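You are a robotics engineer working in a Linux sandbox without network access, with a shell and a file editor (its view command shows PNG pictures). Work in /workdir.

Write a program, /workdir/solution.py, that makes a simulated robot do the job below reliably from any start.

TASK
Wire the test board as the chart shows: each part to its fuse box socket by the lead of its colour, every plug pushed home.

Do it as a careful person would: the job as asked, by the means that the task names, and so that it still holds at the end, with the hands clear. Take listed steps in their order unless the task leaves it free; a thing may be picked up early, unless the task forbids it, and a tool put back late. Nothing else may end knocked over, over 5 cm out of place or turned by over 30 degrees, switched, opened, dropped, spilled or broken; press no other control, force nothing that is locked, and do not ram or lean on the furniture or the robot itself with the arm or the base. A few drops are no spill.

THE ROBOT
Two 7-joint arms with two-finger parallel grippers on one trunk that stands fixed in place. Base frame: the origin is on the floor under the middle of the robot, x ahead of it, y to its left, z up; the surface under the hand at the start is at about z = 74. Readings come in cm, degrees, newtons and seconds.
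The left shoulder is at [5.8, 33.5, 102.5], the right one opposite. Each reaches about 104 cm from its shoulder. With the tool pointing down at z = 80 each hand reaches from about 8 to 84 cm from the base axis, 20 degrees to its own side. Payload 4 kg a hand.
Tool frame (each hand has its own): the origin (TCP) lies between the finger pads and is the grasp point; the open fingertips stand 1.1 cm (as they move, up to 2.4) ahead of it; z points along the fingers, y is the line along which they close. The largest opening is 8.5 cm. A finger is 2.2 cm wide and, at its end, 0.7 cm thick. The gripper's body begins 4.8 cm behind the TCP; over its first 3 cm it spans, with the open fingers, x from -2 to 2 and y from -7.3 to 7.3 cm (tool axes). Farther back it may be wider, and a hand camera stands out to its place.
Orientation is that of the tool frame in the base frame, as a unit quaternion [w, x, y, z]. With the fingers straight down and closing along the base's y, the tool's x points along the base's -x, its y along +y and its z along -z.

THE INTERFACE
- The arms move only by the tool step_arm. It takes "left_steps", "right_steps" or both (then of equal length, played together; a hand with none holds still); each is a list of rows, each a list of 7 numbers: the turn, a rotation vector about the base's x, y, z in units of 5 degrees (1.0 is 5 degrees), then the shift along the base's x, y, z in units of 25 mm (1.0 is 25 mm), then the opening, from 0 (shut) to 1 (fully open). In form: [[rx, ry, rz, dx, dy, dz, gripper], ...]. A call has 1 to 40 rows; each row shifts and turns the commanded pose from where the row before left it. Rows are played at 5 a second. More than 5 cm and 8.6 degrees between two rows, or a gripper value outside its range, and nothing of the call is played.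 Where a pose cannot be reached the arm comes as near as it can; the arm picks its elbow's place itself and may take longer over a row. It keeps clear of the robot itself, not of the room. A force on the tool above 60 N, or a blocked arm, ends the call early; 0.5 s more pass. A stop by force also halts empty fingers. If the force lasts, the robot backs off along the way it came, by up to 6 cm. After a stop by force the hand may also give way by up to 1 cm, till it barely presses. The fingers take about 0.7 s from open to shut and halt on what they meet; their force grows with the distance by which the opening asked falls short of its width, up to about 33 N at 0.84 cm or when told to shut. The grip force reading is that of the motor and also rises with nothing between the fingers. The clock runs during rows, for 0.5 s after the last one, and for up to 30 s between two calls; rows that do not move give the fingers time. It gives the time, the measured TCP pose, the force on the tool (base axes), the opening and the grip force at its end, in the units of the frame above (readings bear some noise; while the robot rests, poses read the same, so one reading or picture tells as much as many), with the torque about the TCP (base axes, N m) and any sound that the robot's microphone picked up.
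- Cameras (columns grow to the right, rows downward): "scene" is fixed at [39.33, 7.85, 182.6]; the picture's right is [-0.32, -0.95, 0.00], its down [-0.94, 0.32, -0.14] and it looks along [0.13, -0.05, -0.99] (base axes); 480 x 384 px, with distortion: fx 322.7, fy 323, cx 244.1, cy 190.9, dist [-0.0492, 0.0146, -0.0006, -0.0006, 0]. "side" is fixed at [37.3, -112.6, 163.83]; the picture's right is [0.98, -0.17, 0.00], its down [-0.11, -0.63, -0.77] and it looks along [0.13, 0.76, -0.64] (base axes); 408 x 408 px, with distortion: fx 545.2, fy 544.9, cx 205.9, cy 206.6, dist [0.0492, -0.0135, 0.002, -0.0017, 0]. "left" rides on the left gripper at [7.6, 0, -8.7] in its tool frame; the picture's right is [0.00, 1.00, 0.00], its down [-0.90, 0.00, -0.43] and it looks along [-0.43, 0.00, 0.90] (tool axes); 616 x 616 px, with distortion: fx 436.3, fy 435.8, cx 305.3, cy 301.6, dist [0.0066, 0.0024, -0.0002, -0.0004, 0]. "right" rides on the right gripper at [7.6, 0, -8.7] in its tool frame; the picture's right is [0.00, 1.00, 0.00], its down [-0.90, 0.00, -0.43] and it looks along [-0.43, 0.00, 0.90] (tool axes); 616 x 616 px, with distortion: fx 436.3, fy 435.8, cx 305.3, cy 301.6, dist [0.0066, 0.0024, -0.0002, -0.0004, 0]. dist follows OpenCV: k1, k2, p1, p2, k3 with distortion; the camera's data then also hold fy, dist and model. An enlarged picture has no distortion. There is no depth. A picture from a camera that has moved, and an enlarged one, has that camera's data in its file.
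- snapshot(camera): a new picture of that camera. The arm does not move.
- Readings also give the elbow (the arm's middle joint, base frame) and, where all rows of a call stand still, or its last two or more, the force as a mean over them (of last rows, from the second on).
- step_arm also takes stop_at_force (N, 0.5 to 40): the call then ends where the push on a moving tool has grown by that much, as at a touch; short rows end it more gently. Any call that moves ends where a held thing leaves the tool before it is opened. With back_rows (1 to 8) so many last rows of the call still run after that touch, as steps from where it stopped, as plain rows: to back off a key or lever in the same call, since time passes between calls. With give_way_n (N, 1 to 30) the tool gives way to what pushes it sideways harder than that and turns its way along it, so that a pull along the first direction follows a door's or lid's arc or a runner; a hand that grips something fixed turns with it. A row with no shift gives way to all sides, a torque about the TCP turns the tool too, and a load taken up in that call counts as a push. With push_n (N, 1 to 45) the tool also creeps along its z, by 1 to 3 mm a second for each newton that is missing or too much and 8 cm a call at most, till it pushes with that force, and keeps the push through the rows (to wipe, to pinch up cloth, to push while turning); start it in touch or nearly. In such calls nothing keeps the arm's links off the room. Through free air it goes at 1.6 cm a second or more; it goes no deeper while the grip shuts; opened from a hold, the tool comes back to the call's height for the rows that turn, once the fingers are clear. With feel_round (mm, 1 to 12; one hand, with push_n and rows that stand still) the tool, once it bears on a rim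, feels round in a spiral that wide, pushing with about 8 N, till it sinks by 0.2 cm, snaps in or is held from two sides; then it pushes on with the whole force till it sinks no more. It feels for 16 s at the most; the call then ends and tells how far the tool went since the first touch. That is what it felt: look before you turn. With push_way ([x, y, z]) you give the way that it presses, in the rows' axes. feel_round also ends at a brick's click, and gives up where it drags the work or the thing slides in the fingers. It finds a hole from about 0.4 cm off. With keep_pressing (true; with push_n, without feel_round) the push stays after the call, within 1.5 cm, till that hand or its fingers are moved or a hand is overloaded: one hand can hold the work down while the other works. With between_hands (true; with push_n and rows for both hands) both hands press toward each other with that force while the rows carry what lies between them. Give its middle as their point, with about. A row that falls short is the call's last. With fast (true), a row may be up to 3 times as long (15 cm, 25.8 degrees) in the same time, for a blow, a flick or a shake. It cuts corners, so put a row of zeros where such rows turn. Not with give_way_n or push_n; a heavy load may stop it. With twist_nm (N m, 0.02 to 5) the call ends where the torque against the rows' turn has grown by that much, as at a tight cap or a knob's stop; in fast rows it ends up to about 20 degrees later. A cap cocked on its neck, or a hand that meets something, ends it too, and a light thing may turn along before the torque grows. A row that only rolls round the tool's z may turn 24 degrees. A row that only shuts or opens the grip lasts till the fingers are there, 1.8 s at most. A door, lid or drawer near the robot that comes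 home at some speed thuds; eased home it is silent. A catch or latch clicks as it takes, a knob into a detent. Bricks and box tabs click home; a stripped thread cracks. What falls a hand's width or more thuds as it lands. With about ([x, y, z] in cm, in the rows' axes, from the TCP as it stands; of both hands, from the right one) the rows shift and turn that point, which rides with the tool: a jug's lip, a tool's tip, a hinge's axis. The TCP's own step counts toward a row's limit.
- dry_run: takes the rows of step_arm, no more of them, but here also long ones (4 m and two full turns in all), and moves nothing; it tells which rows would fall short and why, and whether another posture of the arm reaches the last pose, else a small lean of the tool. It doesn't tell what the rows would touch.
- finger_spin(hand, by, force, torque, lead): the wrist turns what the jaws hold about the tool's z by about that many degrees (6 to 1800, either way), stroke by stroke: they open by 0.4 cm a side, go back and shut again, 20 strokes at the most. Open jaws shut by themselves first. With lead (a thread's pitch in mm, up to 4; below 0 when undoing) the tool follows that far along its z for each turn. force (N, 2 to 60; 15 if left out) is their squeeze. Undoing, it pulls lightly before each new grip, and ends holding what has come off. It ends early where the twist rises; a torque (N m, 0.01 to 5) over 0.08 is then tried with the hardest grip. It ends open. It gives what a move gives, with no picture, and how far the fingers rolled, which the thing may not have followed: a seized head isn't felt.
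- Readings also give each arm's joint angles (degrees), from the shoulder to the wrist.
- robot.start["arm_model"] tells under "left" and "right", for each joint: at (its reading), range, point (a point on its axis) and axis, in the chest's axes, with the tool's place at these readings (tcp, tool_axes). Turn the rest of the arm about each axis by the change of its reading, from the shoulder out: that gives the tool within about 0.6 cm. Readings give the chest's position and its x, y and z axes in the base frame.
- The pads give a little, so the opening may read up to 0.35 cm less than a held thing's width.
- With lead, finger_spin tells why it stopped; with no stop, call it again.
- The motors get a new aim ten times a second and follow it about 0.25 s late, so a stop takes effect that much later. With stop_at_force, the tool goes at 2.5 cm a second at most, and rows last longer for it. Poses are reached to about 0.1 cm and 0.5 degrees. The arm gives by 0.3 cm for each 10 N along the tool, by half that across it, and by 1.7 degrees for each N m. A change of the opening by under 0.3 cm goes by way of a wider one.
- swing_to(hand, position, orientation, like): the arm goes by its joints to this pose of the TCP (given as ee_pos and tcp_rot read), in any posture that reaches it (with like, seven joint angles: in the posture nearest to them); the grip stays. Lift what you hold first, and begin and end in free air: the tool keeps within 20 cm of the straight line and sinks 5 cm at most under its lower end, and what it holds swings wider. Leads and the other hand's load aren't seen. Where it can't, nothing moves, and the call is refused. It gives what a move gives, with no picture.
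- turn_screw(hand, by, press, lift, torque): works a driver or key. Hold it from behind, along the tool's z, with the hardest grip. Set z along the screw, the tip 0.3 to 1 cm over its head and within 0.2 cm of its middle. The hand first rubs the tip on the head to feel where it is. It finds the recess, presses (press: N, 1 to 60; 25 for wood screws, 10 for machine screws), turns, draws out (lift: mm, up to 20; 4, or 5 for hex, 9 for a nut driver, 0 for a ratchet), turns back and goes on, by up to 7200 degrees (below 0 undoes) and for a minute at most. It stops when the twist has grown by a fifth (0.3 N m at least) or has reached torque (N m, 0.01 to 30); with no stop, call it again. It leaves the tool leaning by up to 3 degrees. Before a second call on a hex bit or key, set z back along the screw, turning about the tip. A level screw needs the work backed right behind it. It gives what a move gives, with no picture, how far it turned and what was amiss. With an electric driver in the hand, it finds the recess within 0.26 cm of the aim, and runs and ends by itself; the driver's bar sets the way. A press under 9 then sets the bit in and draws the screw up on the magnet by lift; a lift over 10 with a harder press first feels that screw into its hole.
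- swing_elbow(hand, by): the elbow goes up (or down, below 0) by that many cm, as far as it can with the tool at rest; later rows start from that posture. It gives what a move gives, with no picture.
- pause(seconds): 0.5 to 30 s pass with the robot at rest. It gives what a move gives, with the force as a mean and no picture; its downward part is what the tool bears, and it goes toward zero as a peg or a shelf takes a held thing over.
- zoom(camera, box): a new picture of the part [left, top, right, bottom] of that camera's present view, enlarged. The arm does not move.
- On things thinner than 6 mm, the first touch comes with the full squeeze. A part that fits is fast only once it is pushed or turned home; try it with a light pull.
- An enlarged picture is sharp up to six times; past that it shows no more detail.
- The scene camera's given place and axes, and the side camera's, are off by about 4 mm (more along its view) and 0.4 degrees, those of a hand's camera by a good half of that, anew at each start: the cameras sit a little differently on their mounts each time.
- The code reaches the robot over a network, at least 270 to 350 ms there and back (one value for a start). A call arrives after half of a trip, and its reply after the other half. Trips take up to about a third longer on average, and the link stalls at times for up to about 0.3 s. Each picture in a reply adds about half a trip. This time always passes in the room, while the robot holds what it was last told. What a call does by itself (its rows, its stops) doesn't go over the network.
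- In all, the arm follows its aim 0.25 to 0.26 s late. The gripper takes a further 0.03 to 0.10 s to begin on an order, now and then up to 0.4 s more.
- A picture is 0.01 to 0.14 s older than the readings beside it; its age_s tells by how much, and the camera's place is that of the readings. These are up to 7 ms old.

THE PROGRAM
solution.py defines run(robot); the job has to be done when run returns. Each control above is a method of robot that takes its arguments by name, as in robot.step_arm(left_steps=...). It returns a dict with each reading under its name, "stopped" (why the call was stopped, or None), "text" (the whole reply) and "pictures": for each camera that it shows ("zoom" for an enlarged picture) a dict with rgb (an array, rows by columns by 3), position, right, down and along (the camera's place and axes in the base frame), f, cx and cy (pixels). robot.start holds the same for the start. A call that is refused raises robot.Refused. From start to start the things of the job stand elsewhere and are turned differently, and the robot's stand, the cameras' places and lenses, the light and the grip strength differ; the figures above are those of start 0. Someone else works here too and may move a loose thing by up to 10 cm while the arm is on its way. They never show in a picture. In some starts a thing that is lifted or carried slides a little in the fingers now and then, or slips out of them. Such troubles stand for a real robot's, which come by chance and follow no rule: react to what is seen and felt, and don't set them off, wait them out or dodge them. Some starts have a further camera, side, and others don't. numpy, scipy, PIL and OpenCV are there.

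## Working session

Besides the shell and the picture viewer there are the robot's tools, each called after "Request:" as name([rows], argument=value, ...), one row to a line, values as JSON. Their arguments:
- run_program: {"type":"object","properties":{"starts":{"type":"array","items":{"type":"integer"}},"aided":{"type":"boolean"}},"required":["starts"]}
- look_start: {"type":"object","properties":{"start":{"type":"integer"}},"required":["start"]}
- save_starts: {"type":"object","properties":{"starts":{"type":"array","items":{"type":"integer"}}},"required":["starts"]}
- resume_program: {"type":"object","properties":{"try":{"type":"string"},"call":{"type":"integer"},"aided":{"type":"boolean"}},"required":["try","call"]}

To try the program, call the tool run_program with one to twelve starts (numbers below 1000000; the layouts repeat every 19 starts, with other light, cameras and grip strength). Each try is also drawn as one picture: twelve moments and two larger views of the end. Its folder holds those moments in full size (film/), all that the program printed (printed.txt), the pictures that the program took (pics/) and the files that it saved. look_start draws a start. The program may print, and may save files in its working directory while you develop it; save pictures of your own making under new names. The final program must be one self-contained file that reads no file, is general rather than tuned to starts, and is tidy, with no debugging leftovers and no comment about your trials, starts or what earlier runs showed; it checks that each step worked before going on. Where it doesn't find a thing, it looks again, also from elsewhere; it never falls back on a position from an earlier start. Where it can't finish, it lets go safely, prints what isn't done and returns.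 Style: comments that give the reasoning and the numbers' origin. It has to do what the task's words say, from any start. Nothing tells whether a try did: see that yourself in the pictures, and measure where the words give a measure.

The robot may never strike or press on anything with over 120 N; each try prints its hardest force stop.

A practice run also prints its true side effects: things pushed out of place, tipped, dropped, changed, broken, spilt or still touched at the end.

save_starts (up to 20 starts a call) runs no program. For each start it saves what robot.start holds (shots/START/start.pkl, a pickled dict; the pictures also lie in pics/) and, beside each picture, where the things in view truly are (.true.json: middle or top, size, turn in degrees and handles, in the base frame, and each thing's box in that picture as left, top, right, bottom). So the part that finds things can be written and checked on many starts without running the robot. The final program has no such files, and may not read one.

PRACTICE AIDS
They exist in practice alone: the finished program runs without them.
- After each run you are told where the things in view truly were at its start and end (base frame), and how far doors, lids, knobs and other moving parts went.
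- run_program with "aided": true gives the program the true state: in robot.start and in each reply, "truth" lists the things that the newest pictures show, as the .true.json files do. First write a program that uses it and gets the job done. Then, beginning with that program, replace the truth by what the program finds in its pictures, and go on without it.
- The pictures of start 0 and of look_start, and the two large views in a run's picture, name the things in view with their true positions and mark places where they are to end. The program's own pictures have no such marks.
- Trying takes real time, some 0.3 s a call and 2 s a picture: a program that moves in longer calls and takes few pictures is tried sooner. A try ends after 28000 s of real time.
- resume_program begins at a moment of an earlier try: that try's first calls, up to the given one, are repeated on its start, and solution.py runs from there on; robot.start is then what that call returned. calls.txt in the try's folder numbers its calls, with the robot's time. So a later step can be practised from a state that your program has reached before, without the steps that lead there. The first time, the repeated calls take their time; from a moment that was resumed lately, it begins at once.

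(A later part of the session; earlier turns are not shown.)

Request:
run_program(starts=[2,3,5,6,8,9,12,14,15,16,17,18], aided=true)

```text
start 2: the program ran to its end; ended at 1415 s after 743 calls; force stops 0; side effects: none; picture: runs/018_start2/film.png
truly, at the start (base frame, cm): blue lead middle [40.5, 9.6, 74.6]; blue bullet plug middle [50.1, 23.4, 74.7], turned 134.0 degrees; blue bullet plug middle [36.8, -6.6, 74.6], turned -1.0 degrees; green lead middle [44.9, -36.9, 74.3]; green bullet plug middle [42.2, -20.0, 74.6], turned 10.0 degrees; green bullet plug middle [47.5, -53.9, 74.6], turned -172.0 degrees; orange lead middle [38.0, 21.2, 74.3]; orange bullet plug middle [37.5, 38.2, 74.6], turned -177.0 degrees; orange bullet plug middle [39.6, 4.3, 74.6], turned 10.0 degrees; yellow lead middle [45.6, 10.7, 74.3]; yellow bullet plug middle [45.3, 27.9, 74.6], turned -178.0 degrees; yellow bullet plug middle [46.3, -6.5, 74.6], turned 3.0 degrees; red lead middle [38.7, -36.6, 74.3]; red bullet plug middle [37.1, -19.6, 74.6], turned 6.0 degrees; red bullet plug middle [40.1, -53.8, 74.6], turned -175.0 degrees; wiring chart middle [88.4, -2.2, 87.3], turned -92.0 degrees
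truly, at the end (base frame, cm): blue lead middle [58.3, 4.6, 84.6]; blue bullet plug middle [60.5, 15.0, 78.3], turned 40.0 degrees; blue bullet plug middle [51.9, -6.0, 78.9], turned -153.0 degrees; green lead middle [60.1, 0.9, 80.9]; green bullet plug middle [51.9, -1.9, 78.9], turned 99.0 degrees; green bullet plug middle [60.5, 2.5, 78.3], turned -117.0 degrees; orange lead middle [60.3, -11.9, 80.4]; orange bullet plug middle [60.5, -10.0, 78.3], turned 144.0 degrees; orange bullet plug middle [51.9, -14.0, 78.9], turned 136.0 degrees; yellow lead middle [54.5, -15.7, 85.7]; yellow bullet plug middle [60.5, -22.5, 78.3], turned 158.0 degrees; yellow bullet plug middle [51.9, -10.0, 78.9], turned -176.0 degrees; red lead middle [59.6, -25.4, 84.6]; red bullet plug middle [51.9, -18.0, 78.9], turned 97.0 degrees; red bullet plug middle [60.5, -35.0, 78.3], turned 67.0 degrees
board at [51.89 -9.98 74.06], turned -0.1 degrees; sockets fit to 0.13 px
wiring in the order green, blue, orange, yellow, red
blue lead: the plug did not snap home
orange lead: the hand has no room at the plug
yellow lead: the hand has no room at the plug
yellow lead: the fingers have no room at the plug
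yellow lead: the hand has no room at the plug
yellow lead: no arm has room to take the plug
yellow lead: no arm has room to take the plug
yellow lead: the plug did not snap home
yellow lead: the plug did not snap home
all five leads are wired

start 3: the program ran to its end; ended at 1360 s after 661 calls; force stops 0; side effects: none; picture: runs/018_start3/film.png
truly, at the start (base frame, cm): blue lead middle [41.8, 30.2, 74.3]; blue bullet plug middle [41.2, 47.4, 74.6], turned -178.0 degrees; blue bullet plug middle [42.4, 13.1, 74.6], turned 3.0 degrees; green lead middle [38.0, -17.7, 74.3]; green bullet plug middle [38.7, -0.6, 74.6], turned -2.0 degrees; green bullet plug middle [37.1, -34.9, 74.6], turned 177.0 degrees; orange lead middle [36.6, 26.8, 74.3]; orange bullet plug middle [35.9, 44.0, 74.6], turned -178.0 degrees; orange bullet plug middle [37.4, 9.7, 74.6], turned 3.0 degrees; yellow lead middle [43.6, 22.0, 74.3]; yellow bullet plug middle [40.1, 38.7, 74.7], turned -160.0 degrees; yellow bullet plug middle [46.5, 5.1, 74.6], turned 11.0 degrees; red lead middle [48.4, -20.1, 74.3]; red bullet plug middle [50.1, -3.1, 74.6], turned -6.0 degrees; red bullet plug middle [46.5, -37.2, 74.6], turned 173.0 degrees
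truly, at the end (base frame, cm): blue lead middle [62.5, 19.9, 85.1]; blue bullet plug middle [65.5, 30.0, 78.3], turned 23.0 degrees; blue bullet plug middle [56.9, 9.0, 78.9], turned -176.0 degrees; green lead middle [65.3, 16.1, 80.2]; green bullet plug middle [56.9, 13.0, 78.9], turned 55.0 degrees; green bullet plug middle [65.5, 17.5, 78.3], turned -136.0 degrees; orange lead middle [64.9, 0.5, 81.0]; orange bullet plug middle [65.5, 5.0, 78.3], turned 65.0 degrees; orange bullet plug middle [56.9, 1.0, 78.9], turned 102.0 degrees; yellow lead middle [62.6, -4.0, 80.3]; yellow bullet plug middle [65.5, -7.5, 78.3], turned 89.0 degrees; yellow bullet plug middle [56.9, 5.0, 78.9], turned 90.0 degrees; red lead middle [65.1, -10.1, 82.6]; red bullet plug middle [56.9, -3.0, 78.9], turned 97.0 degrees; red bullet plug middle [65.6, -20.0, 78.3], turned 96.0 degrees
board at [56.9   4.99 74.01], turned 0.1 degrees; sockets fit to 0.11 px
wiring in the order orange, yellow, red, green, blue
orange lead: the hand has no room at the plug
yellow lead: the hand has no room at the plug
red lead: the hand has no room at the plug
green lead: the hand has no room at the plug
green lead: the plug did not snap home
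green lead: the plug did not snap home
all five leads are wired

start 5: the program ran to its end; ended at 1107 s after 547 calls; force stops 0; side effects: none; picture: runs/018_start5/film.png
truly, at the start (base frame, cm): blue lead middle [38.4, 25.2, 74.3]; blue bullet plug middle [38.7, 42.4, 74.6], turned 179.0 degrees; blue bullet plug middle [38.3, 8.1, 74.6], turned 0.0 degrees; green lead middle [44.6, -26.8, 74.3]; green bullet plug middle [44.4, -9.7, 74.6], turned 1.0 degrees; green bullet plug middle [44.6, -44.0, 74.6], turned 180.0 degrees; orange lead middle [30.1, 20.8, 74.3]; orange bullet plug middle [29.8, 37.9, 74.6], turned -179.0 degrees; orange bullet plug middle [30.6, 3.6, 74.6], turned 2.0 degrees; yellow lead middle [43.4, 25.8, 74.3]; yellow bullet plug middle [44.8, 42.9, 74.6], turned 175.0 degrees; yellow bullet plug middle [42.0, 8.7, 74.6], turned -4.0 degrees; red lead middle [37.8, -16.7, 74.3]; red bullet plug middle [43.8, -0.6, 74.6], turned -20.0 degrees; red bullet plug middle [31.6, -32.7, 74.6], turned 158.0 degrees
truly, at the end (base frame, cm): blue lead middle [57.5, 14.8, 85.2]; blue bullet plug middle [60.5, 25.0, 78.3], turned 8.0 degrees; blue bullet plug middle [51.9, 4.0, 78.9], turned -178.0 degrees; green lead middle [58.7, 13.3, 80.6]; green bullet plug middle [51.9, 8.0, 78.9], turned 55.0 degrees; green bullet plug middle [60.6, 12.5, 78.4], turned 142.0 degrees; orange lead middle [59.6, -5.4, 82.0]; orange bullet plug middle [60.5, 0.0, 78.3], turned 39.0 degrees; orange bullet plug middle [51.9, -4.0, 78.9], turned 97.0 degrees; yellow lead middle [58.6, -8.2, 81.1]; yellow bullet plug middle [60.5, -12.5, 78.3], turned 47.0 degrees; yellow bullet plug middle [51.9, 0.0, 78.9], turned 177.0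 degrees; red lead middle [55.4, -16.7, 86.1]; red bullet plug middle [51.9, -8.0, 78.9], turned 100.0 degrees; red bullet plug middle [60.5, -25.0, 78.3], turned -44.0 degrees
board at [51.92  0.03 74.  ], turned -0.0 degrees; sockets fit to 0.08 px
wiring in the order orange, green, yellow, blue, red
orange lead: no arm has room to take the plug
orange lead: the hand has no room at the plug
green lead: the hand has no room at the plug
green lead: the plug did not snap home
yellow lead: the hand has no room at the plug
all five leads are wired

start 6: the program ran to its end; ended at 1082 s after 532 calls; force stops 0; side effects: none; picture: runs/018_start6/film.png
truly, at the start (base frame, cm): blue lead middle [33.2, 15.5, 74.3]; blue bullet plug middle [36.2, 32.4, 74.6], turned 170.0 degrees; blue bullet plug middle [30.3, -1.4, 74.6], turned -9.0 degrees; green lead middle [42.8, -23.0, 74.3]; green bullet plug middle [41.6, -5.8, 74.6], turned 4.0 degrees; green bullet plug middle [43.9, -40.1, 74.6], turned -177.0 degrees; orange lead middle [32.2, 26.6, 74.4]; orange bullet plug middle [34.3, 9.6, 74.7], turned 3.0 degrees; yellow lead middle [42.6, 21.2, 74.3]; yellow bullet plug middle [45.7, 38.1, 74.6], turned 169.0 degrees; yellow bullet plug middle [39.6, 4.3, 74.6], turned -10.0 degrees; red lead middle [34.7, -20.4, 74.3]; red bullet plug middle [37.4, -3.5, 74.6], turned -9.0 degrees; red bullet plug middle [31.7, -37.4, 74.6], turned 170.0 degrees
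truly, at the end (base frame, cm): blue lead middle [57.2, 15.0, 85.2]; blue bullet plug middle [60.5, 25.0, 78.3], turned 7.0 degrees; blue bullet plug middle [51.9, 4.0, 78.9], turned -172.0 degrees; green lead middle [58.0, 13.8, 80.5]; green bullet plug middle [51.9, 8.0, 78.9], turned 51.0 degrees; green bullet plug middle [60.5, 12.5, 78.3], turned -155.0 degrees; orange lead middle [59.8, -5.0, 81.6]; orange bullet plug middle [60.5, 0.0, 78.3], turned 45.0 degrees; orange bullet plug middle [51.9, -4.0, 78.9], turned 99.0 degrees; yellow lead middle [59.0, -7.4, 81.2]; yellow bullet plug middle [60.5, -12.5, 78.3], turned 44.0 degrees; yellow bullet plug middle [51.9, 0.0, 78.9], turned -179.0 degrees; red lead middle [55.2, -16.9, 85.9]; red bullet plug middle [51.9, -8.0, 78.9], turned 94.0 degrees; red bullet plug middle [60.5, -25.0, 78.3], turned -33.0 degrees
board at [51.91  0.02 74.03], turned 0.0 degrees; sockets fit to 0.10 px
wiring in the order orange, green, yellow, blue, red
orange lead: no arm has room to take the plug
orange lead: the hand has no room at the plug
green lead: the hand has no room at the plug
green lead: the plug did not snap home
yellow lead: the hand has no room at the plug
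all five leads are wired

start 8: the program ran to its end; ended at 1206 s after 625 calls; force stops 0; side effects: none; picture: runs/018_start8/film.png
truly, at the start (base frame, cm): blue lead middle [37.4, 17.0, 74.3]; blue bullet plug middle [38.3, 34.2, 74.6], turned 177.0 degrees; blue bullet plug middle [36.6, -0.1, 74.6], turned -2.0 degrees; green lead middle [33.0, -23.0, 74.3]; green bullet plug middle [32.1, -5.9, 74.6], turned 3.0 degrees; green bullet plug middle [33.7, -40.2, 74.6], turned -179.0 degrees; orange lead middle [41.9, 27.3, 74.3]; orange bullet plug middle [40.4, 44.4, 74.6], turned 7.0 degrees; orange bullet plug middle [41.7, 10.1, 74.6], turned 175.0 degrees; yellow lead middle [44.3, 7.5, 74.3]; yellow bullet plug middle [44.7, 24.6, 74.6], turned 178.0 degrees; yellow bullet plug middle [43.9, -9.7, 74.6], turned -2.0 degrees; red lead middle [37.1, -17.3, 74.3]; red bullet plug middle [39.7, -0.5, 74.6], turned -2.0 degrees; red bullet plug middle [31.2, -33.4, 74.6], turned 151.0 degrees; wiring chart middle [87.5, 1.1, 87.3], turned -88.0 degrees
truly, at the end (base frame, cm): blue lead middle [58.6, 9.6, 83.4]; blue bullet plug middle [60.5, 20.0, 78.3], turned 109.0 degrees; blue bullet plug middle [51.9, -1.0, 78.9], turned -173.0 degrees; green lead middle [58.7, 8.5, 80.3]; green bullet plug middle [51.9, 3.0, 78.9], turned 22.0 degrees; green bullet plug middle [60.5, 7.5, 78.3], turned -165.0 degrees; orange lead middle [59.8, -9.8, 81.2]; orange bullet plug middle [60.5, -5.0, 78.3], turned 64.0 degrees; orange bullet plug middle [51.9, -9.0, 78.9], turned 82.0 degrees; yellow lead middle [57.9, -13.9, 80.3]; yellow bullet plug middle [60.6, -17.5, 78.3], turned 30.0 degrees; yellow bullet plug middle [51.9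, -5.0, 78.9], turned 93.0 degrees; red lead middle [53.0, -22.0, 83.7]; red bullet plug middle [51.9, -13.0, 78.9], turned 98.0 degrees; red bullet plug middle [60.5, -30.0, 78.3], turned -81.0 degrees
board at [51.91 -4.97 74.06], turned -0.0 degrees; sockets fit to 0.13 px
wiring in the order orange, yellow, red, green, blue
orange lead: the hand has no room at the plug
yellow lead: the hand has no room at the plug
yellow lead: the hand has no room at the plug
yellow lead: a move was stopped: stopped in row 4 (left hand): the held thing left the tool; the commanded pose is now the measured one
red lead: a cable lies too close to the plug
green lead: the plug did not snap home
green lead: no arm has room to take the plug
all five leads are wired

start 9: the program ran to its end; ended at 1024 s after 521 calls; force stops 0; side effects: none; picture: runs/018_start9/film.png
truly, at the start (base frame, cm): blue lead middle [37.2, 22.7, 74.3]; blue bullet plug middle [36.4, 39.9, 74.6], turned -178.0 degrees; blue bullet plug middle [38.2, 5.6, 74.6], turned 4.0 degrees; green lead middle [45.3, -28.4, 74.3]; green bullet plug middle [43.1, -11.4, 74.6], turned 8.0 degrees; green bullet plug middle [47.4, -45.5, 74.6], turned -173.0 degrees; orange lead middle [33.5, 13.5, 74.3]; orange bullet plug middle [34.4, 30.6, 74.6], turned 177.0 degrees; orange bullet plug middle [32.8, -3.7, 74.6], turned -2.0 degrees; yellow lead middle [45.3, 27.2, 74.3]; yellow bullet plug middle [47.6, 44.3, 74.6], turned 172.0 degrees; yellow bullet plug middle [43.1, 10.2, 74.6], turned -7.0 degrees; red lead middle [36.6, -18.3, 74.3]; red bullet plug middle [40.4, -1.6, 74.6], turned -12.0 degrees; red bullet plug middle [32.7, -35.0, 74.6], turned 166.0 degrees
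truly, at the end (base frame, cm): blue lead middle [57.5, 14.8, 85.2]; blue bullet plug middle [60.5, 25.0, 78.3], turned 9.0 degrees; blue bullet plug middle [51.9, 4.0, 78.9], turned -177.0 degrees; green lead middle [58.9, 13.4, 80.5]; green bullet plug middle [51.9, 8.0, 78.9], turned 50.0 degrees; green bullet plug middle [60.6, 12.5, 78.4], turned 103.0 degrees; orange lead middle [59.9, -5.0, 81.7]; orange bullet plug middle [60.5, 0.0, 78.3], turned 50.0 degrees; orange bullet plug middle [51.9, -4.0, 78.9], turned 98.0 degrees; yellow lead middle [59.2, -7.8, 81.0]; yellow bullet plug middle [60.6, -12.6, 78.4], turned 28.0 degrees; yellow bullet plug middle [51.9, 0.0, 78.9], turned 175.0 degrees; red lead middle [58.7, -14.8, 85.5]; red bullet plug middle [51.9, -8.0, 78.9], turned 91.0 degrees; red bullet plug middle [60.5, -25.0, 78.3], turned -178.0 degrees
board at [51.92  0.01 74.01], turned 0.1 degrees; sockets fit to 0.14 px
wiring in the order orange, green, yellow, blue, red
orange lead: the hand has no room at the plug
green lead: the hand has no room at the plug
green lead: no arm has room to take the plug
yellow lead: the hand has no room at the plug
yellow lead: no arm has room to take the plug
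all five leads are wired

start 12: the program ran to its end; ended at 1201 s after 605 calls; force stops 0; side effects: none; picture: runs/018_start12/film.png
truly, at the start (base frame, cm): blue lead middle [39.2, 8.6, 74.3]; blue bullet plug middle [39.9, 25.7, 74.6], turned -13.0 degrees; blue bullet plug middle [40.9, -8.5, 74.6], turned -176.0 degrees; green lead middle [55.9, -23.8, 74.3]; green bullet plug middle [56.2, -6.6, 74.6], turned -1.0 degrees; green bullet plug middle [55.9, -41.0, 74.6], turned 179.0 degrees; orange lead middle [42.8, 21.0, 74.3]; orange bullet plug middle [42.5, 38.1, 74.6], turned 178.0 degrees; orange bullet plug middle [41.6, 3.9, 74.6], turned -12.0 degrees; yellow lead middle [52.8, 19.7, 74.3]; yellow bullet plug middle [52.9, 36.8, 74.6], turned 179.0 degrees; yellow bullet plug middle [52.8, 2.5, 74.6], turned 1.0 degrees; red lead middle [48.5, -20.4, 74.3]; red bullet plug middle [49.1, -3.2, 74.6], turned -2.0 degrees; red bullet plug middle [47.7, -37.6, 74.6], turned 177.0 degrees
truly, at the end (base frame, cm): blue lead middle [68.4, 9.7, 83.5]; blue bullet plug middle [70.5, 20.1, 78.3], turned 132.0 degrees; blue bullet plug middle [61.9, -1.0, 78.9], turned 173.0 degrees; green lead middle [65.3, 3.8, 81.0]; green bullet plug middle [61.9, 3.0, 78.9], turned 29.0 degrees; green bullet plug middle [70.5, 7.5, 78.3], turned -136.0 degrees; orange lead middle [70.4, -9.1, 82.0]; orange bullet plug middle [70.5, -5.0, 78.3], turned 65.0 degrees; orange bullet plug middle [61.9, -9.0, 78.9], turned 146.0 degrees; yellow lead middle [68.9, -12.5, 80.8]; yellow bullet plug middle [70.5, -17.5, 78.3], turned 59.0 degrees; yellow bullet plug middle [61.9, -5.0, 78.9], turned 156.0 degrees; red lead middle [69.6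, -21.2, 82.2]; red bullet plug middle [61.9, -13.0, 78.9], turned 75.0 degrees; red bullet plug middle [70.5, -30.0, 78.3], turned 58.0 degrees
board at [61.91 -4.98 74.06], turned 0.1 degrees; sockets fit to 0.06 px
wiring in the order orange, green, yellow, blue, red
orange lead: a cable lies too close to the plug
green lead: the hand has no room at the plug
green lead: the fingers have no room at the plug
green lead: the hand has no room at the plug
green lead: the hand has no room at the plug
green lead: the plug did not snap home
green lead: no arm has room to take the plug
red lead: no arm has room to take the plug
all five leads are wired

start 14: the program ran to its end; ended at 929 s after 489 calls; force stops 0; side effects: none; picture: runs/018_start14/film.png
truly, at the start (base frame, cm): blue lead middle [51.2, 30.4, 74.3]; blue bullet plug middle [53.8, 47.3, 74.6], turned 171.0 degrees; blue bullet plug middle [48.6, 13.4, 74.6], turned -8.0 degrees; green lead middle [41.7, -21.3, 74.3]; green bullet plug middle [36.8, -4.8, 74.6], turned 16.0 degrees; green bullet plug middle [47.1, -37.6, 74.6], turned -164.0 degrees; orange lead middle [36.9, 21.5, 74.3]; orange bullet plug middle [35.4, 38.6, 74.6], turned -176.0 degrees; orange bullet plug middle [38.4, 4.4, 74.6], turned 6.0 degrees; yellow lead middle [46.9, 22.7, 74.3]; yellow bullet plug middle [49.6, 39.7, 74.6], turned 171.0 degrees; yellow bullet plug middle [44.3, 5.7, 74.6], turned -8.0 degrees; red lead middle [42.7, -20.7, 74.4]; red bullet plug middle [45.0, -3.8, 74.6], turned 174.0 degrees; red bullet plug middle [41.1, -37.7, 74.6], turned 0.0 degrees; wiring chart middle [92.1, -7.7, 87.3], turned -89.0 degrees
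truly, at the end (base frame, cm): blue lead middle [62.7, 14.7, 85.2]; blue bullet plug middle [65.5, 25.0, 78.3], turned -3.0 degrees; blue bullet plug middle [56.9, 4.0, 78.9], turned 179.0 degrees; green lead middle [64.0, 13.2, 80.5]; green bullet plug middle [56.9, 8.0, 78.9], turned 30.0 degrees; green bullet plug middle [65.5, 12.5, 78.3], turned 93.0 degrees; orange lead middle [65.4, -3.8, 81.7]; orange bullet plug middle [65.5, 0.0, 78.3], turned 62.0 degrees; orange bullet plug middle [56.9, -4.0, 78.9], turned 162.0 degrees; yellow lead middle [62.6, -8.9, 80.5]; yellow bullet plug middle [65.5, -12.5, 78.3], turned 39.0 degrees; yellow bullet plug middle [56.9, 0.0, 78.9], turned 101.0 degrees; red lead middle [64.8, -14.4, 83.5]; red bullet plug middle [56.9, -8.0, 78.9], turned 80.0 degrees; red bullet plug middle [65.5, -25.0, 78.3], turned -161.0 degrees
board at [56.89  0.02 74.01], turned 0.1 degrees; sockets fit to 0.12 px
wiring in the order orange, yellow, red, green, blue
yellow lead: the hand has no room at the plug
green lead: the hand has no room at the plug
all five leads are wired

start 15: the program ran to its end; ended at 1110 s after 591 calls; force stops 0; side effects: none; picture: runs/018_start15/film.png
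truly, at the start (base frame, cm): blue lead middle [36.2, 14.2, 74.3]; blue bullet plug middle [39.9, 31.0, 74.6], turned 167.0 degrees; blue bullet plug middle [32.6, -2.5, 74.6], turned -12.0 degrees; green lead middle [44.9, -19.2, 74.3]; green bullet plug middle [43.1, -2.2, 74.7], turned 8.0 degrees; green bullet plug middle [47.0, -36.3, 74.7], turned -178.0 degrees; orange lead middle [40.7, 22.6, 74.3]; orange bullet plug middle [46.6, 38.8, 74.6], turned 160.0 degrees; orange bullet plug middle [35.0, 6.4, 74.6], turned -19.0 degrees; yellow lead middle [40.9, 27.2, 74.4]; yellow bullet plug middle [40.5, 44.4, 74.6], turned -179.0 degrees; yellow bullet plug middle [41.7, 10.1, 74.6], turned 1.0 degrees; red lead middle [41.7, -28.0, 74.3]; red bullet plug middle [46.8, -11.6, 75.0], turned -11.0 degrees; red bullet plug middle [37.4, -44.7, 74.7], turned 164.0 degrees
truly, at the end (base frame, cm): blue lead middle [57.4, 14.7, 85.3]; blue bullet plug middle [60.5, 25.0, 78.3], turned -3.0 degrees; blue bullet plug middle [51.9, 4.0, 78.9], turned -175.0 degrees; green lead middle [59.3, 13.0, 80.6]; green bullet plug middle [51.9, 8.0, 78.9], turned 36.0 degrees; green bullet plug middle [60.5, 12.5, 78.3], turned 84.0 degrees; orange lead middle [60.6, -3.8, 83.7]; orange bullet plug middle [60.5, 0.0, 78.3], turned 30.0 degrees; orange bullet plug middle [51.9, -4.0, 78.9], turned -175.0 degrees; yellow lead middle [57.9, -8.7, 80.0]; yellow bullet plug middle [60.5, -12.5, 78.3], turned 91.0 degrees; yellow bullet plug middle [51.9, 0.0, 78.9], turned 97.0 degrees; red lead middle [58.8, -15.5, 85.6]; red bullet plug middle [51.9, -8.0, 78.9], turned 97.0 degrees; red bullet plug middle [60.5, -25.0, 78.3], turned 124.0 degrees
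board at [51.92 -0.01 74.04], turned 0.1 degrees; sockets fit to 0.14 px
wiring in the order yellow, orange, red, green, blue
orange lead: a cable lies too close to the plug
red lead: the hand has no room at the plug
red lead: a cable lies too close to the plug
green lead: the hand has no room at the plug
green lead: the hand has no room at the plug
all five leads are wired

start 16: the program ran to its end; ended at 1950 s after 966 calls; force stops 0; side effects: none; picture: runs/018_start16/film.png
truly, at the start (base frame, cm): blue lead middle [46.1, 14.8, 74.3]; blue bullet plug middle [46.5, 32.0, 74.6], turned -1.0 degrees; blue bullet plug middle [45.6, -2.3, 74.6], turned 178.0 degrees; green lead middle [42.8, -33.6, 74.3]; green bullet plug middle [43.0, -16.4, 74.6], turned 0.0 degrees; green bullet plug middle [42.5, -50.7, 74.6], turned 178.0 degrees; orange lead middle [32.4, 1.0, 74.3]; orange bullet plug middle [34.5, 18.0, 74.6], turned 173.0 degrees; orange bullet plug middle [30.6, -16.1, 74.6], turned -4.0 degrees; yellow lead middle [40.6, 9.5, 74.3]; yellow bullet plug middle [44.3, 26.2, 74.6], turned -9.0 degrees; yellow bullet plug middle [35.9, -7.1, 74.6], turned 161.0 degrees; red lead middle [33.2, -25.8, 74.3]; red bullet plug middle [32.0, -8.7, 74.6], turned 2.0 degrees; red bullet plug middle [34.6, -42.9, 74.6], turned -176.0 degrees
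truly, at the end (base frame, cm): blue lead middle [56.5, 5.6, 80.7]; blue bullet plug middle [51.9, -5.9, 78.9], turned 9.0 degrees; blue bullet plug middle [60.5, 15.0, 78.3], turned -86.0 degrees; green lead middle [55.2, 0.7, 81.7]; green bullet plug middle [51.9, -2.0, 78.9], turned 99.0 degrees; green bullet plug middle [60.5, 2.5, 78.3], turned 174.0 degrees; orange lead middle [59.3, -9.5, 80.7]; orange bullet plug middle [60.5, -10.0, 78.3], turned -51.0 degrees; orange bullet plug middle [51.9, -14.0, 78.9], turned 172.0 degrees; yellow lead middle [59.4, -17.2, 80.9]; yellow bullet plug middle [60.5, -22.5, 78.3], turned 35.0 degrees; yellow bullet plug middle [51.9, -10.0, 78.9], turned -177.0 degrees; red lead middle [59.0, -24.9, 80.0]; red bullet plug middle [51.9, -18.0, 78.9], turned 27.0 degrees; red bullet plug middle [60.5, -35.0, 78.3], turned -127.0 degrees
board at [51.93 -9.98 74.01], turned 0.0 degrees; sockets fit to 0.10 px
wiring in the order green, blue, orange, yellow, red
green lead: the hand has no room at the plug
blue lead: the hand has no room at the plug
blue lead: the fingers have no room at the plug
blue lead: no arm has room to take the plug
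blue lead: the hand has no room at the plug
blue lead: the fingers have no room at the plug
blue lead: a cable lies too close to the plug
orange lead: a cable lies too close to the plug
orange lead: a cable lies too close to the plug
yellow lead: no arm has room to take the plug
red lead: there is no clear way for the plug
red lead: the hand has no room at the plug
red lead: no arm has room to take the plug
red lead: no arm has room to take the plug
red lead: the hand has no room at the plug
red lead: the fingers have no room at the plug
red lead: no arm has room to take the plug
all five leads are wired

start 17: the program ran to its end; ended at 1156 s after 577 calls; force stops 0; side effects: none; picture: runs/018_start17/film.png
truly, at the start (base frame, cm): blue lead middle [60.8, 7.4, 74.3]; blue bullet plug middle [60.4, 24.6, 74.6], turned -176.0 degrees; blue bullet plug middle [61.3, -9.7, 74.6], turned 2.0 degrees; green lead middle [57.4, -27.0, 74.3]; green bullet plug middle [56.3, -9.8, 74.6], turned 4.0 degrees; green bullet plug middle [58.4, -44.1, 74.6], turned -177.0 degrees; orange lead middle [49.9, 18.4, 74.3]; orange bullet plug middle [50.7, 35.6, 74.6], turned 177.0 degrees; orange bullet plug middle [49.1, 1.3, 74.6], turned -2.0 degrees; yellow lead middle [60.5, 20.6, 74.3]; yellow bullet plug middle [62.6, 37.6, 74.6], turned 172.0 degrees; yellow bullet plug middle [58.6, 3.5, 74.6], turned -6.0 degrees; red lead middle [47.8, -24.7, 74.3]; red bullet plug middle [49.3, -7.6, 74.6], turned -5.0 degrees; red bullet plug middle [46.2, -41.8, 74.6], turned 174.0 degrees
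truly, at the end (base frame, cm): blue lead middle [69.0, 11.2, 82.4]; blue bullet plug middle [75.5, 20.1, 78.3], turned 158.0 degrees; blue bullet plug middle [66.9, -1.0, 78.9], turned 172.0 degrees; green lead middle [75.3, 6.5, 80.5]; green bullet plug middle [66.9, 3.0, 78.9], turned 52.0 degrees; green bullet plug middle [75.6, 7.5, 78.4], turned 63.0 degrees; orange lead middle [75.5, -8.4, 81.0]; orange bullet plug middle [75.6, -5.0, 78.3], turned 77.0 degrees; orange bullet plug middle [66.9, -9.0, 79.0], turned 153.0 degrees; yellow lead middle [74.1, -12.9, 81.0]; yellow bullet plug middle [75.6, -17.5, 78.4], turned 30.0 degrees; yellow bullet plug middle [66.9, -5.0, 78.9], turned -178.0 degrees; red lead middle [73.6, -20.8, 86.0]; red bullet plug middle [66.9, -13.0, 78.9], turned 3.0 degrees; red bullet plug middle [75.5, -30.0, 78.3], turned 165.0 degrees
board at [66.91 -4.94 74.02], turned 0.1 degrees; sockets fit to 0.13 px
wiring in the order green, blue, orange, yellow, red
green lead: the hand has no room at the plug
blue lead: the hand has no room at the plug
blue lead: the fingers have no room at the plug
blue lead: a cable lies too close to the plug
orange lead: no arm has room to take the plug
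yellow lead: the hand has no room at the plug
all five leads are wired

start 18: the program ran to its end; ended at 1058 s after 533 calls; force stops 0; side effects: none; picture: runs/018_start18/film.png
truly, at the start (base frame, cm): blue lead middle [47.3, 11.6, 74.3]; blue bullet plug middle [46.5, 28.7, 74.6], turned -178.0 degrees; blue bullet plug middle [48.3, -5.6, 74.6], turned 4.0 degrees; green lead middle [53.7, -35.2, 74.3]; green bullet plug middle [51.9, -18.1, 74.6], turned 6.0 degrees; green bullet plug middle [55.4, -52.3, 74.6], turned -175.0 degrees; orange lead middle [42.3, 16.2, 74.3]; orange bullet plug middle [42.1, 33.4, 74.6], turned -180.0 degrees; orange bullet plug middle [42.7, -0.9, 74.6], turned 2.0 degrees; yellow lead middle [54.3, 8.7, 74.3]; yellow bullet plug middle [54.8, 25.8, 74.6], turned 178.0 degrees; yellow bullet plug middle [53.9, -8.5, 74.6], turned -1.0 degrees; red lead middle [45.3, -33.4, 74.3]; red bullet plug middle [41.3, -16.7, 74.6], turned 14.0 degrees; red bullet plug middle [49.2, -50.1, 74.6], turned -167.0 degrees
truly, at the end (base frame, cm): blue lead middle [68.3, 4.7, 84.3]; blue bullet plug middle [70.6, 15.1, 78.4], turned 97.0 degrees; blue bullet plug middle [61.9, -6.0, 78.9], turned -178.0 degrees; green lead middle [70.6, -0.5, 80.6]; green bullet plug middle [61.9, -2.0, 78.9], turned 54.0 degrees; green bullet plug middle [70.5, 2.5, 78.3], turned 79.0 degrees; orange lead middle [70.5, -14.0, 81.9]; orange bullet plug middle [70.5, -10.0, 78.3], turned 67.0 degrees; orange bullet plug middle [61.9, -14.0, 78.9], turned 147.0 degrees; yellow lead middle [69.0, -18.2, 80.7]; yellow bullet plug middle [70.6, -22.5, 78.4], turned 63.0 degrees; yellow bullet plug middle [61.9, -10.0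, 79.0], turned 144.0 degrees; red lead middle [70.0, -24.4, 83.5]; red bullet plug middle [61.9, -18.0, 78.9], turned 86.0 degrees; red bullet plug middle [70.6, -34.9, 78.3], turned -180.0 degrees
board at [61.92 -9.98 74.04], turned 0.1 degrees; sockets fit to 0.11 px
wiring in the order orange, green, yellow, blue, red
orange lead: the hand has no room at the plug
green lead: the hand has no room at the plug
yellow lead: the hand has no room at the plug
yellow lead: no arm has room to take the plug
all five leads are wired
```

```bash
cd /workdir && cp -r src src_v5 && wc -l src/*.py && cat dev/build.sh && cat dev/trace.py && cat dev/e6.py && cat dev/brief.sh
```

```text
   90 src/10_head.py
   83 src/20_view.py
  194 src/30_arm.py
  217 src/40_rig.py
  243 src/50_survey.py
  217 src/60_leads.py
  117 src/70_grips.py
  590 src/80_job.py
 1751 total
#!/bin/bash
# usage: build.sh [extra dev files...]
cd /workdir; cat src/*.py "$@" > solution.py; python3 -m py_compile solution.py


# dev only: log of calls
import pickle as _pickle, time as _time, builtins as _b
_call=Rig.call
_log=open('trace.txt','a',buffering=1)
def print(*a,**k):
    _b.print(*a,**k); _b.print(*a,file=_log)
def note(*a):
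    _b.print('   ',*a,file=_log)
np.set_printoptions(precision=2, suppress=True, linewidth=200)
def _logged(self,name,**kw):
    try: r=_call(self,name,**kw)
    except Exception as e:
        note('   REFUSED',name,e); raise
    self.ncall=getattr(self,'ncall',0)+1
    h=kw.get('hand') or next((k[:-6] for k in kw if k.endswith('_steps')),None)
    s=''
    if name=='pause': s=f"L {r.get('left_mean force')} R {r.get('right_mean force')}"
    if h: s=f"{h[0].upper()} {r[h+'_ee_pos']} J {np.round(r[h+'_joint angles']).astype(int).tolist()} w {r[h+'_grip_width']} F {r.get(h+'_mean force',r[h+'_ft_force'])}"
    if name=='swing_to': s+=' dJ %.0f'%np.abs(np.array(kw['like'])-r[h+'_joint angles']).max()
    if name in('snapshot','zoom'):
        self.npic=getattr(self,'npic',0)+1
        if r.get('truth'): self.truth=r['truth']
        _pickle.dump(dict(cam=kw['camera'],state={k:v for k,v in self.state.items() if k not in('pictures','text','arm_model')},pic=list(r['pictures'].values())[0],truth=r.get('truth')),open(f'p{self.ncall:03d}.pkl','wb'))
    note(f"   #{self.ncall} t={self.state['t']} {name[:5]} {kw.get('camera','')} {s} {(r.get('stopped') or '')[:70]} {r.get('heard','')} {' '.join(k for k in r if 'reach' in k)}")
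    return r
Rig.call=_logged
def checkpoint(job,*what):
    rig=job.rig; robot=rig.robot; rig.robot=None
    def plain(o):
        if isinstance(o,View): return ('@View',{**o.__dict__,'_colours':None})
        if isinstance(o,(Plug,Board,Arm,Rig,Job)): return ('@'+type(o).__name__,plain(o.__dict__))
        if isinstance(o,dict): return {k:plain(v) for k,v in o.items()}
        if isinstance(o,list): return [plain(v) for v in o]
        return o
    st=rig.state; rig.state={k:v for k,v in st.items() if k not in('pictures',)}
    _pickle.dump((plain(job),dict(robot.start),what),open(f'ck{rig.ncall:03d}.pkl','wb')); rig.robot=robot; rig.state=st
    note('== checkpoint',rig.ncall,*what)
def restore(robot,path):
    def build(o):
        if isinstance(o,tuple) and len(o)==2 and isinstance(o[0],str) and o[0][:1]=='@':
            c=globals()[o[0][1:]]; x=c.__new__(c); x.__dict__=build(o[1]); return x
        if isinstance(o,dict): return {k:build(v) for k,v in o.items()}
        if isinstance(o,list): return [build(v) for v in o]
        return o
    j,start,what=_pickle.load(open(path,'rb')); job=build(j); job.board=job.rig.board
    job.rig.state={**job.rig.state,**robot.start}; robot.start=start; job.rig.robot=robot
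    return job,what
def truth_of(job,colour,plug=None):
    rig=job.rig; tr=rig.state.get('truth')
    if not tr: return ''
    tr=tr['things'] if isinstance(tr,dict) else tr
    ts=[t for t in tr if t['name']==colour+' bullet plug']
    if not ts: return 'no truth'
    pose=rig.pose(job.hand); mine=plug or job.held.carried(*pose)
    t=min(ts,key=lambda t:np.linalg.norm(t['centre']-mine.place)); d=t['centre']-mine.place-0.07*mine.axis
    if plug is None:
        y=pose[1][:,1]; d=np.array([d@mine.axis,d@y,d@np.cross(mine.axis,y)])
    return f"TRUE-mine {d} tilt {t.get('tilt')} mine {np.degrees(np.arccos(abs(mine.axis[2]))):.0f}"
import traceback
_run=run
def run(robot):
    try: _run(robot)
    except Exception as e:
        note(traceback.format_exc()); print('CRASH',repr(e)[:200])
#!/bin/bash
# brief.sh run [maxlines]: the key notes of a trace
grep -v "^ *#" /workdir/runs/$1/trace.txt | grep -v -E "^ *(in hand|spots|cable 0.0[0-3]|socket|reach:|refused)" | sed -E 's/TRUE-mine.*//; s/== checkpoint/ck/; s/ lead:/:/; s/stopped in row.*force on the tool changed.*/FORCE/; s/over floor/h/; s/agreement/a/; s/reach (left|right) ([0-9.]+).*/\1 \2/; s/^ +//; s/ +/ /g; s/the hand has no room at the plug/NOROOM/; s/no arm has room to take the plug/NOARM/' | cut -c1-90 | awk '/^ck/{printf "\n"} {printf "%s | ", $0}' | head -${2:-40}; echo
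```

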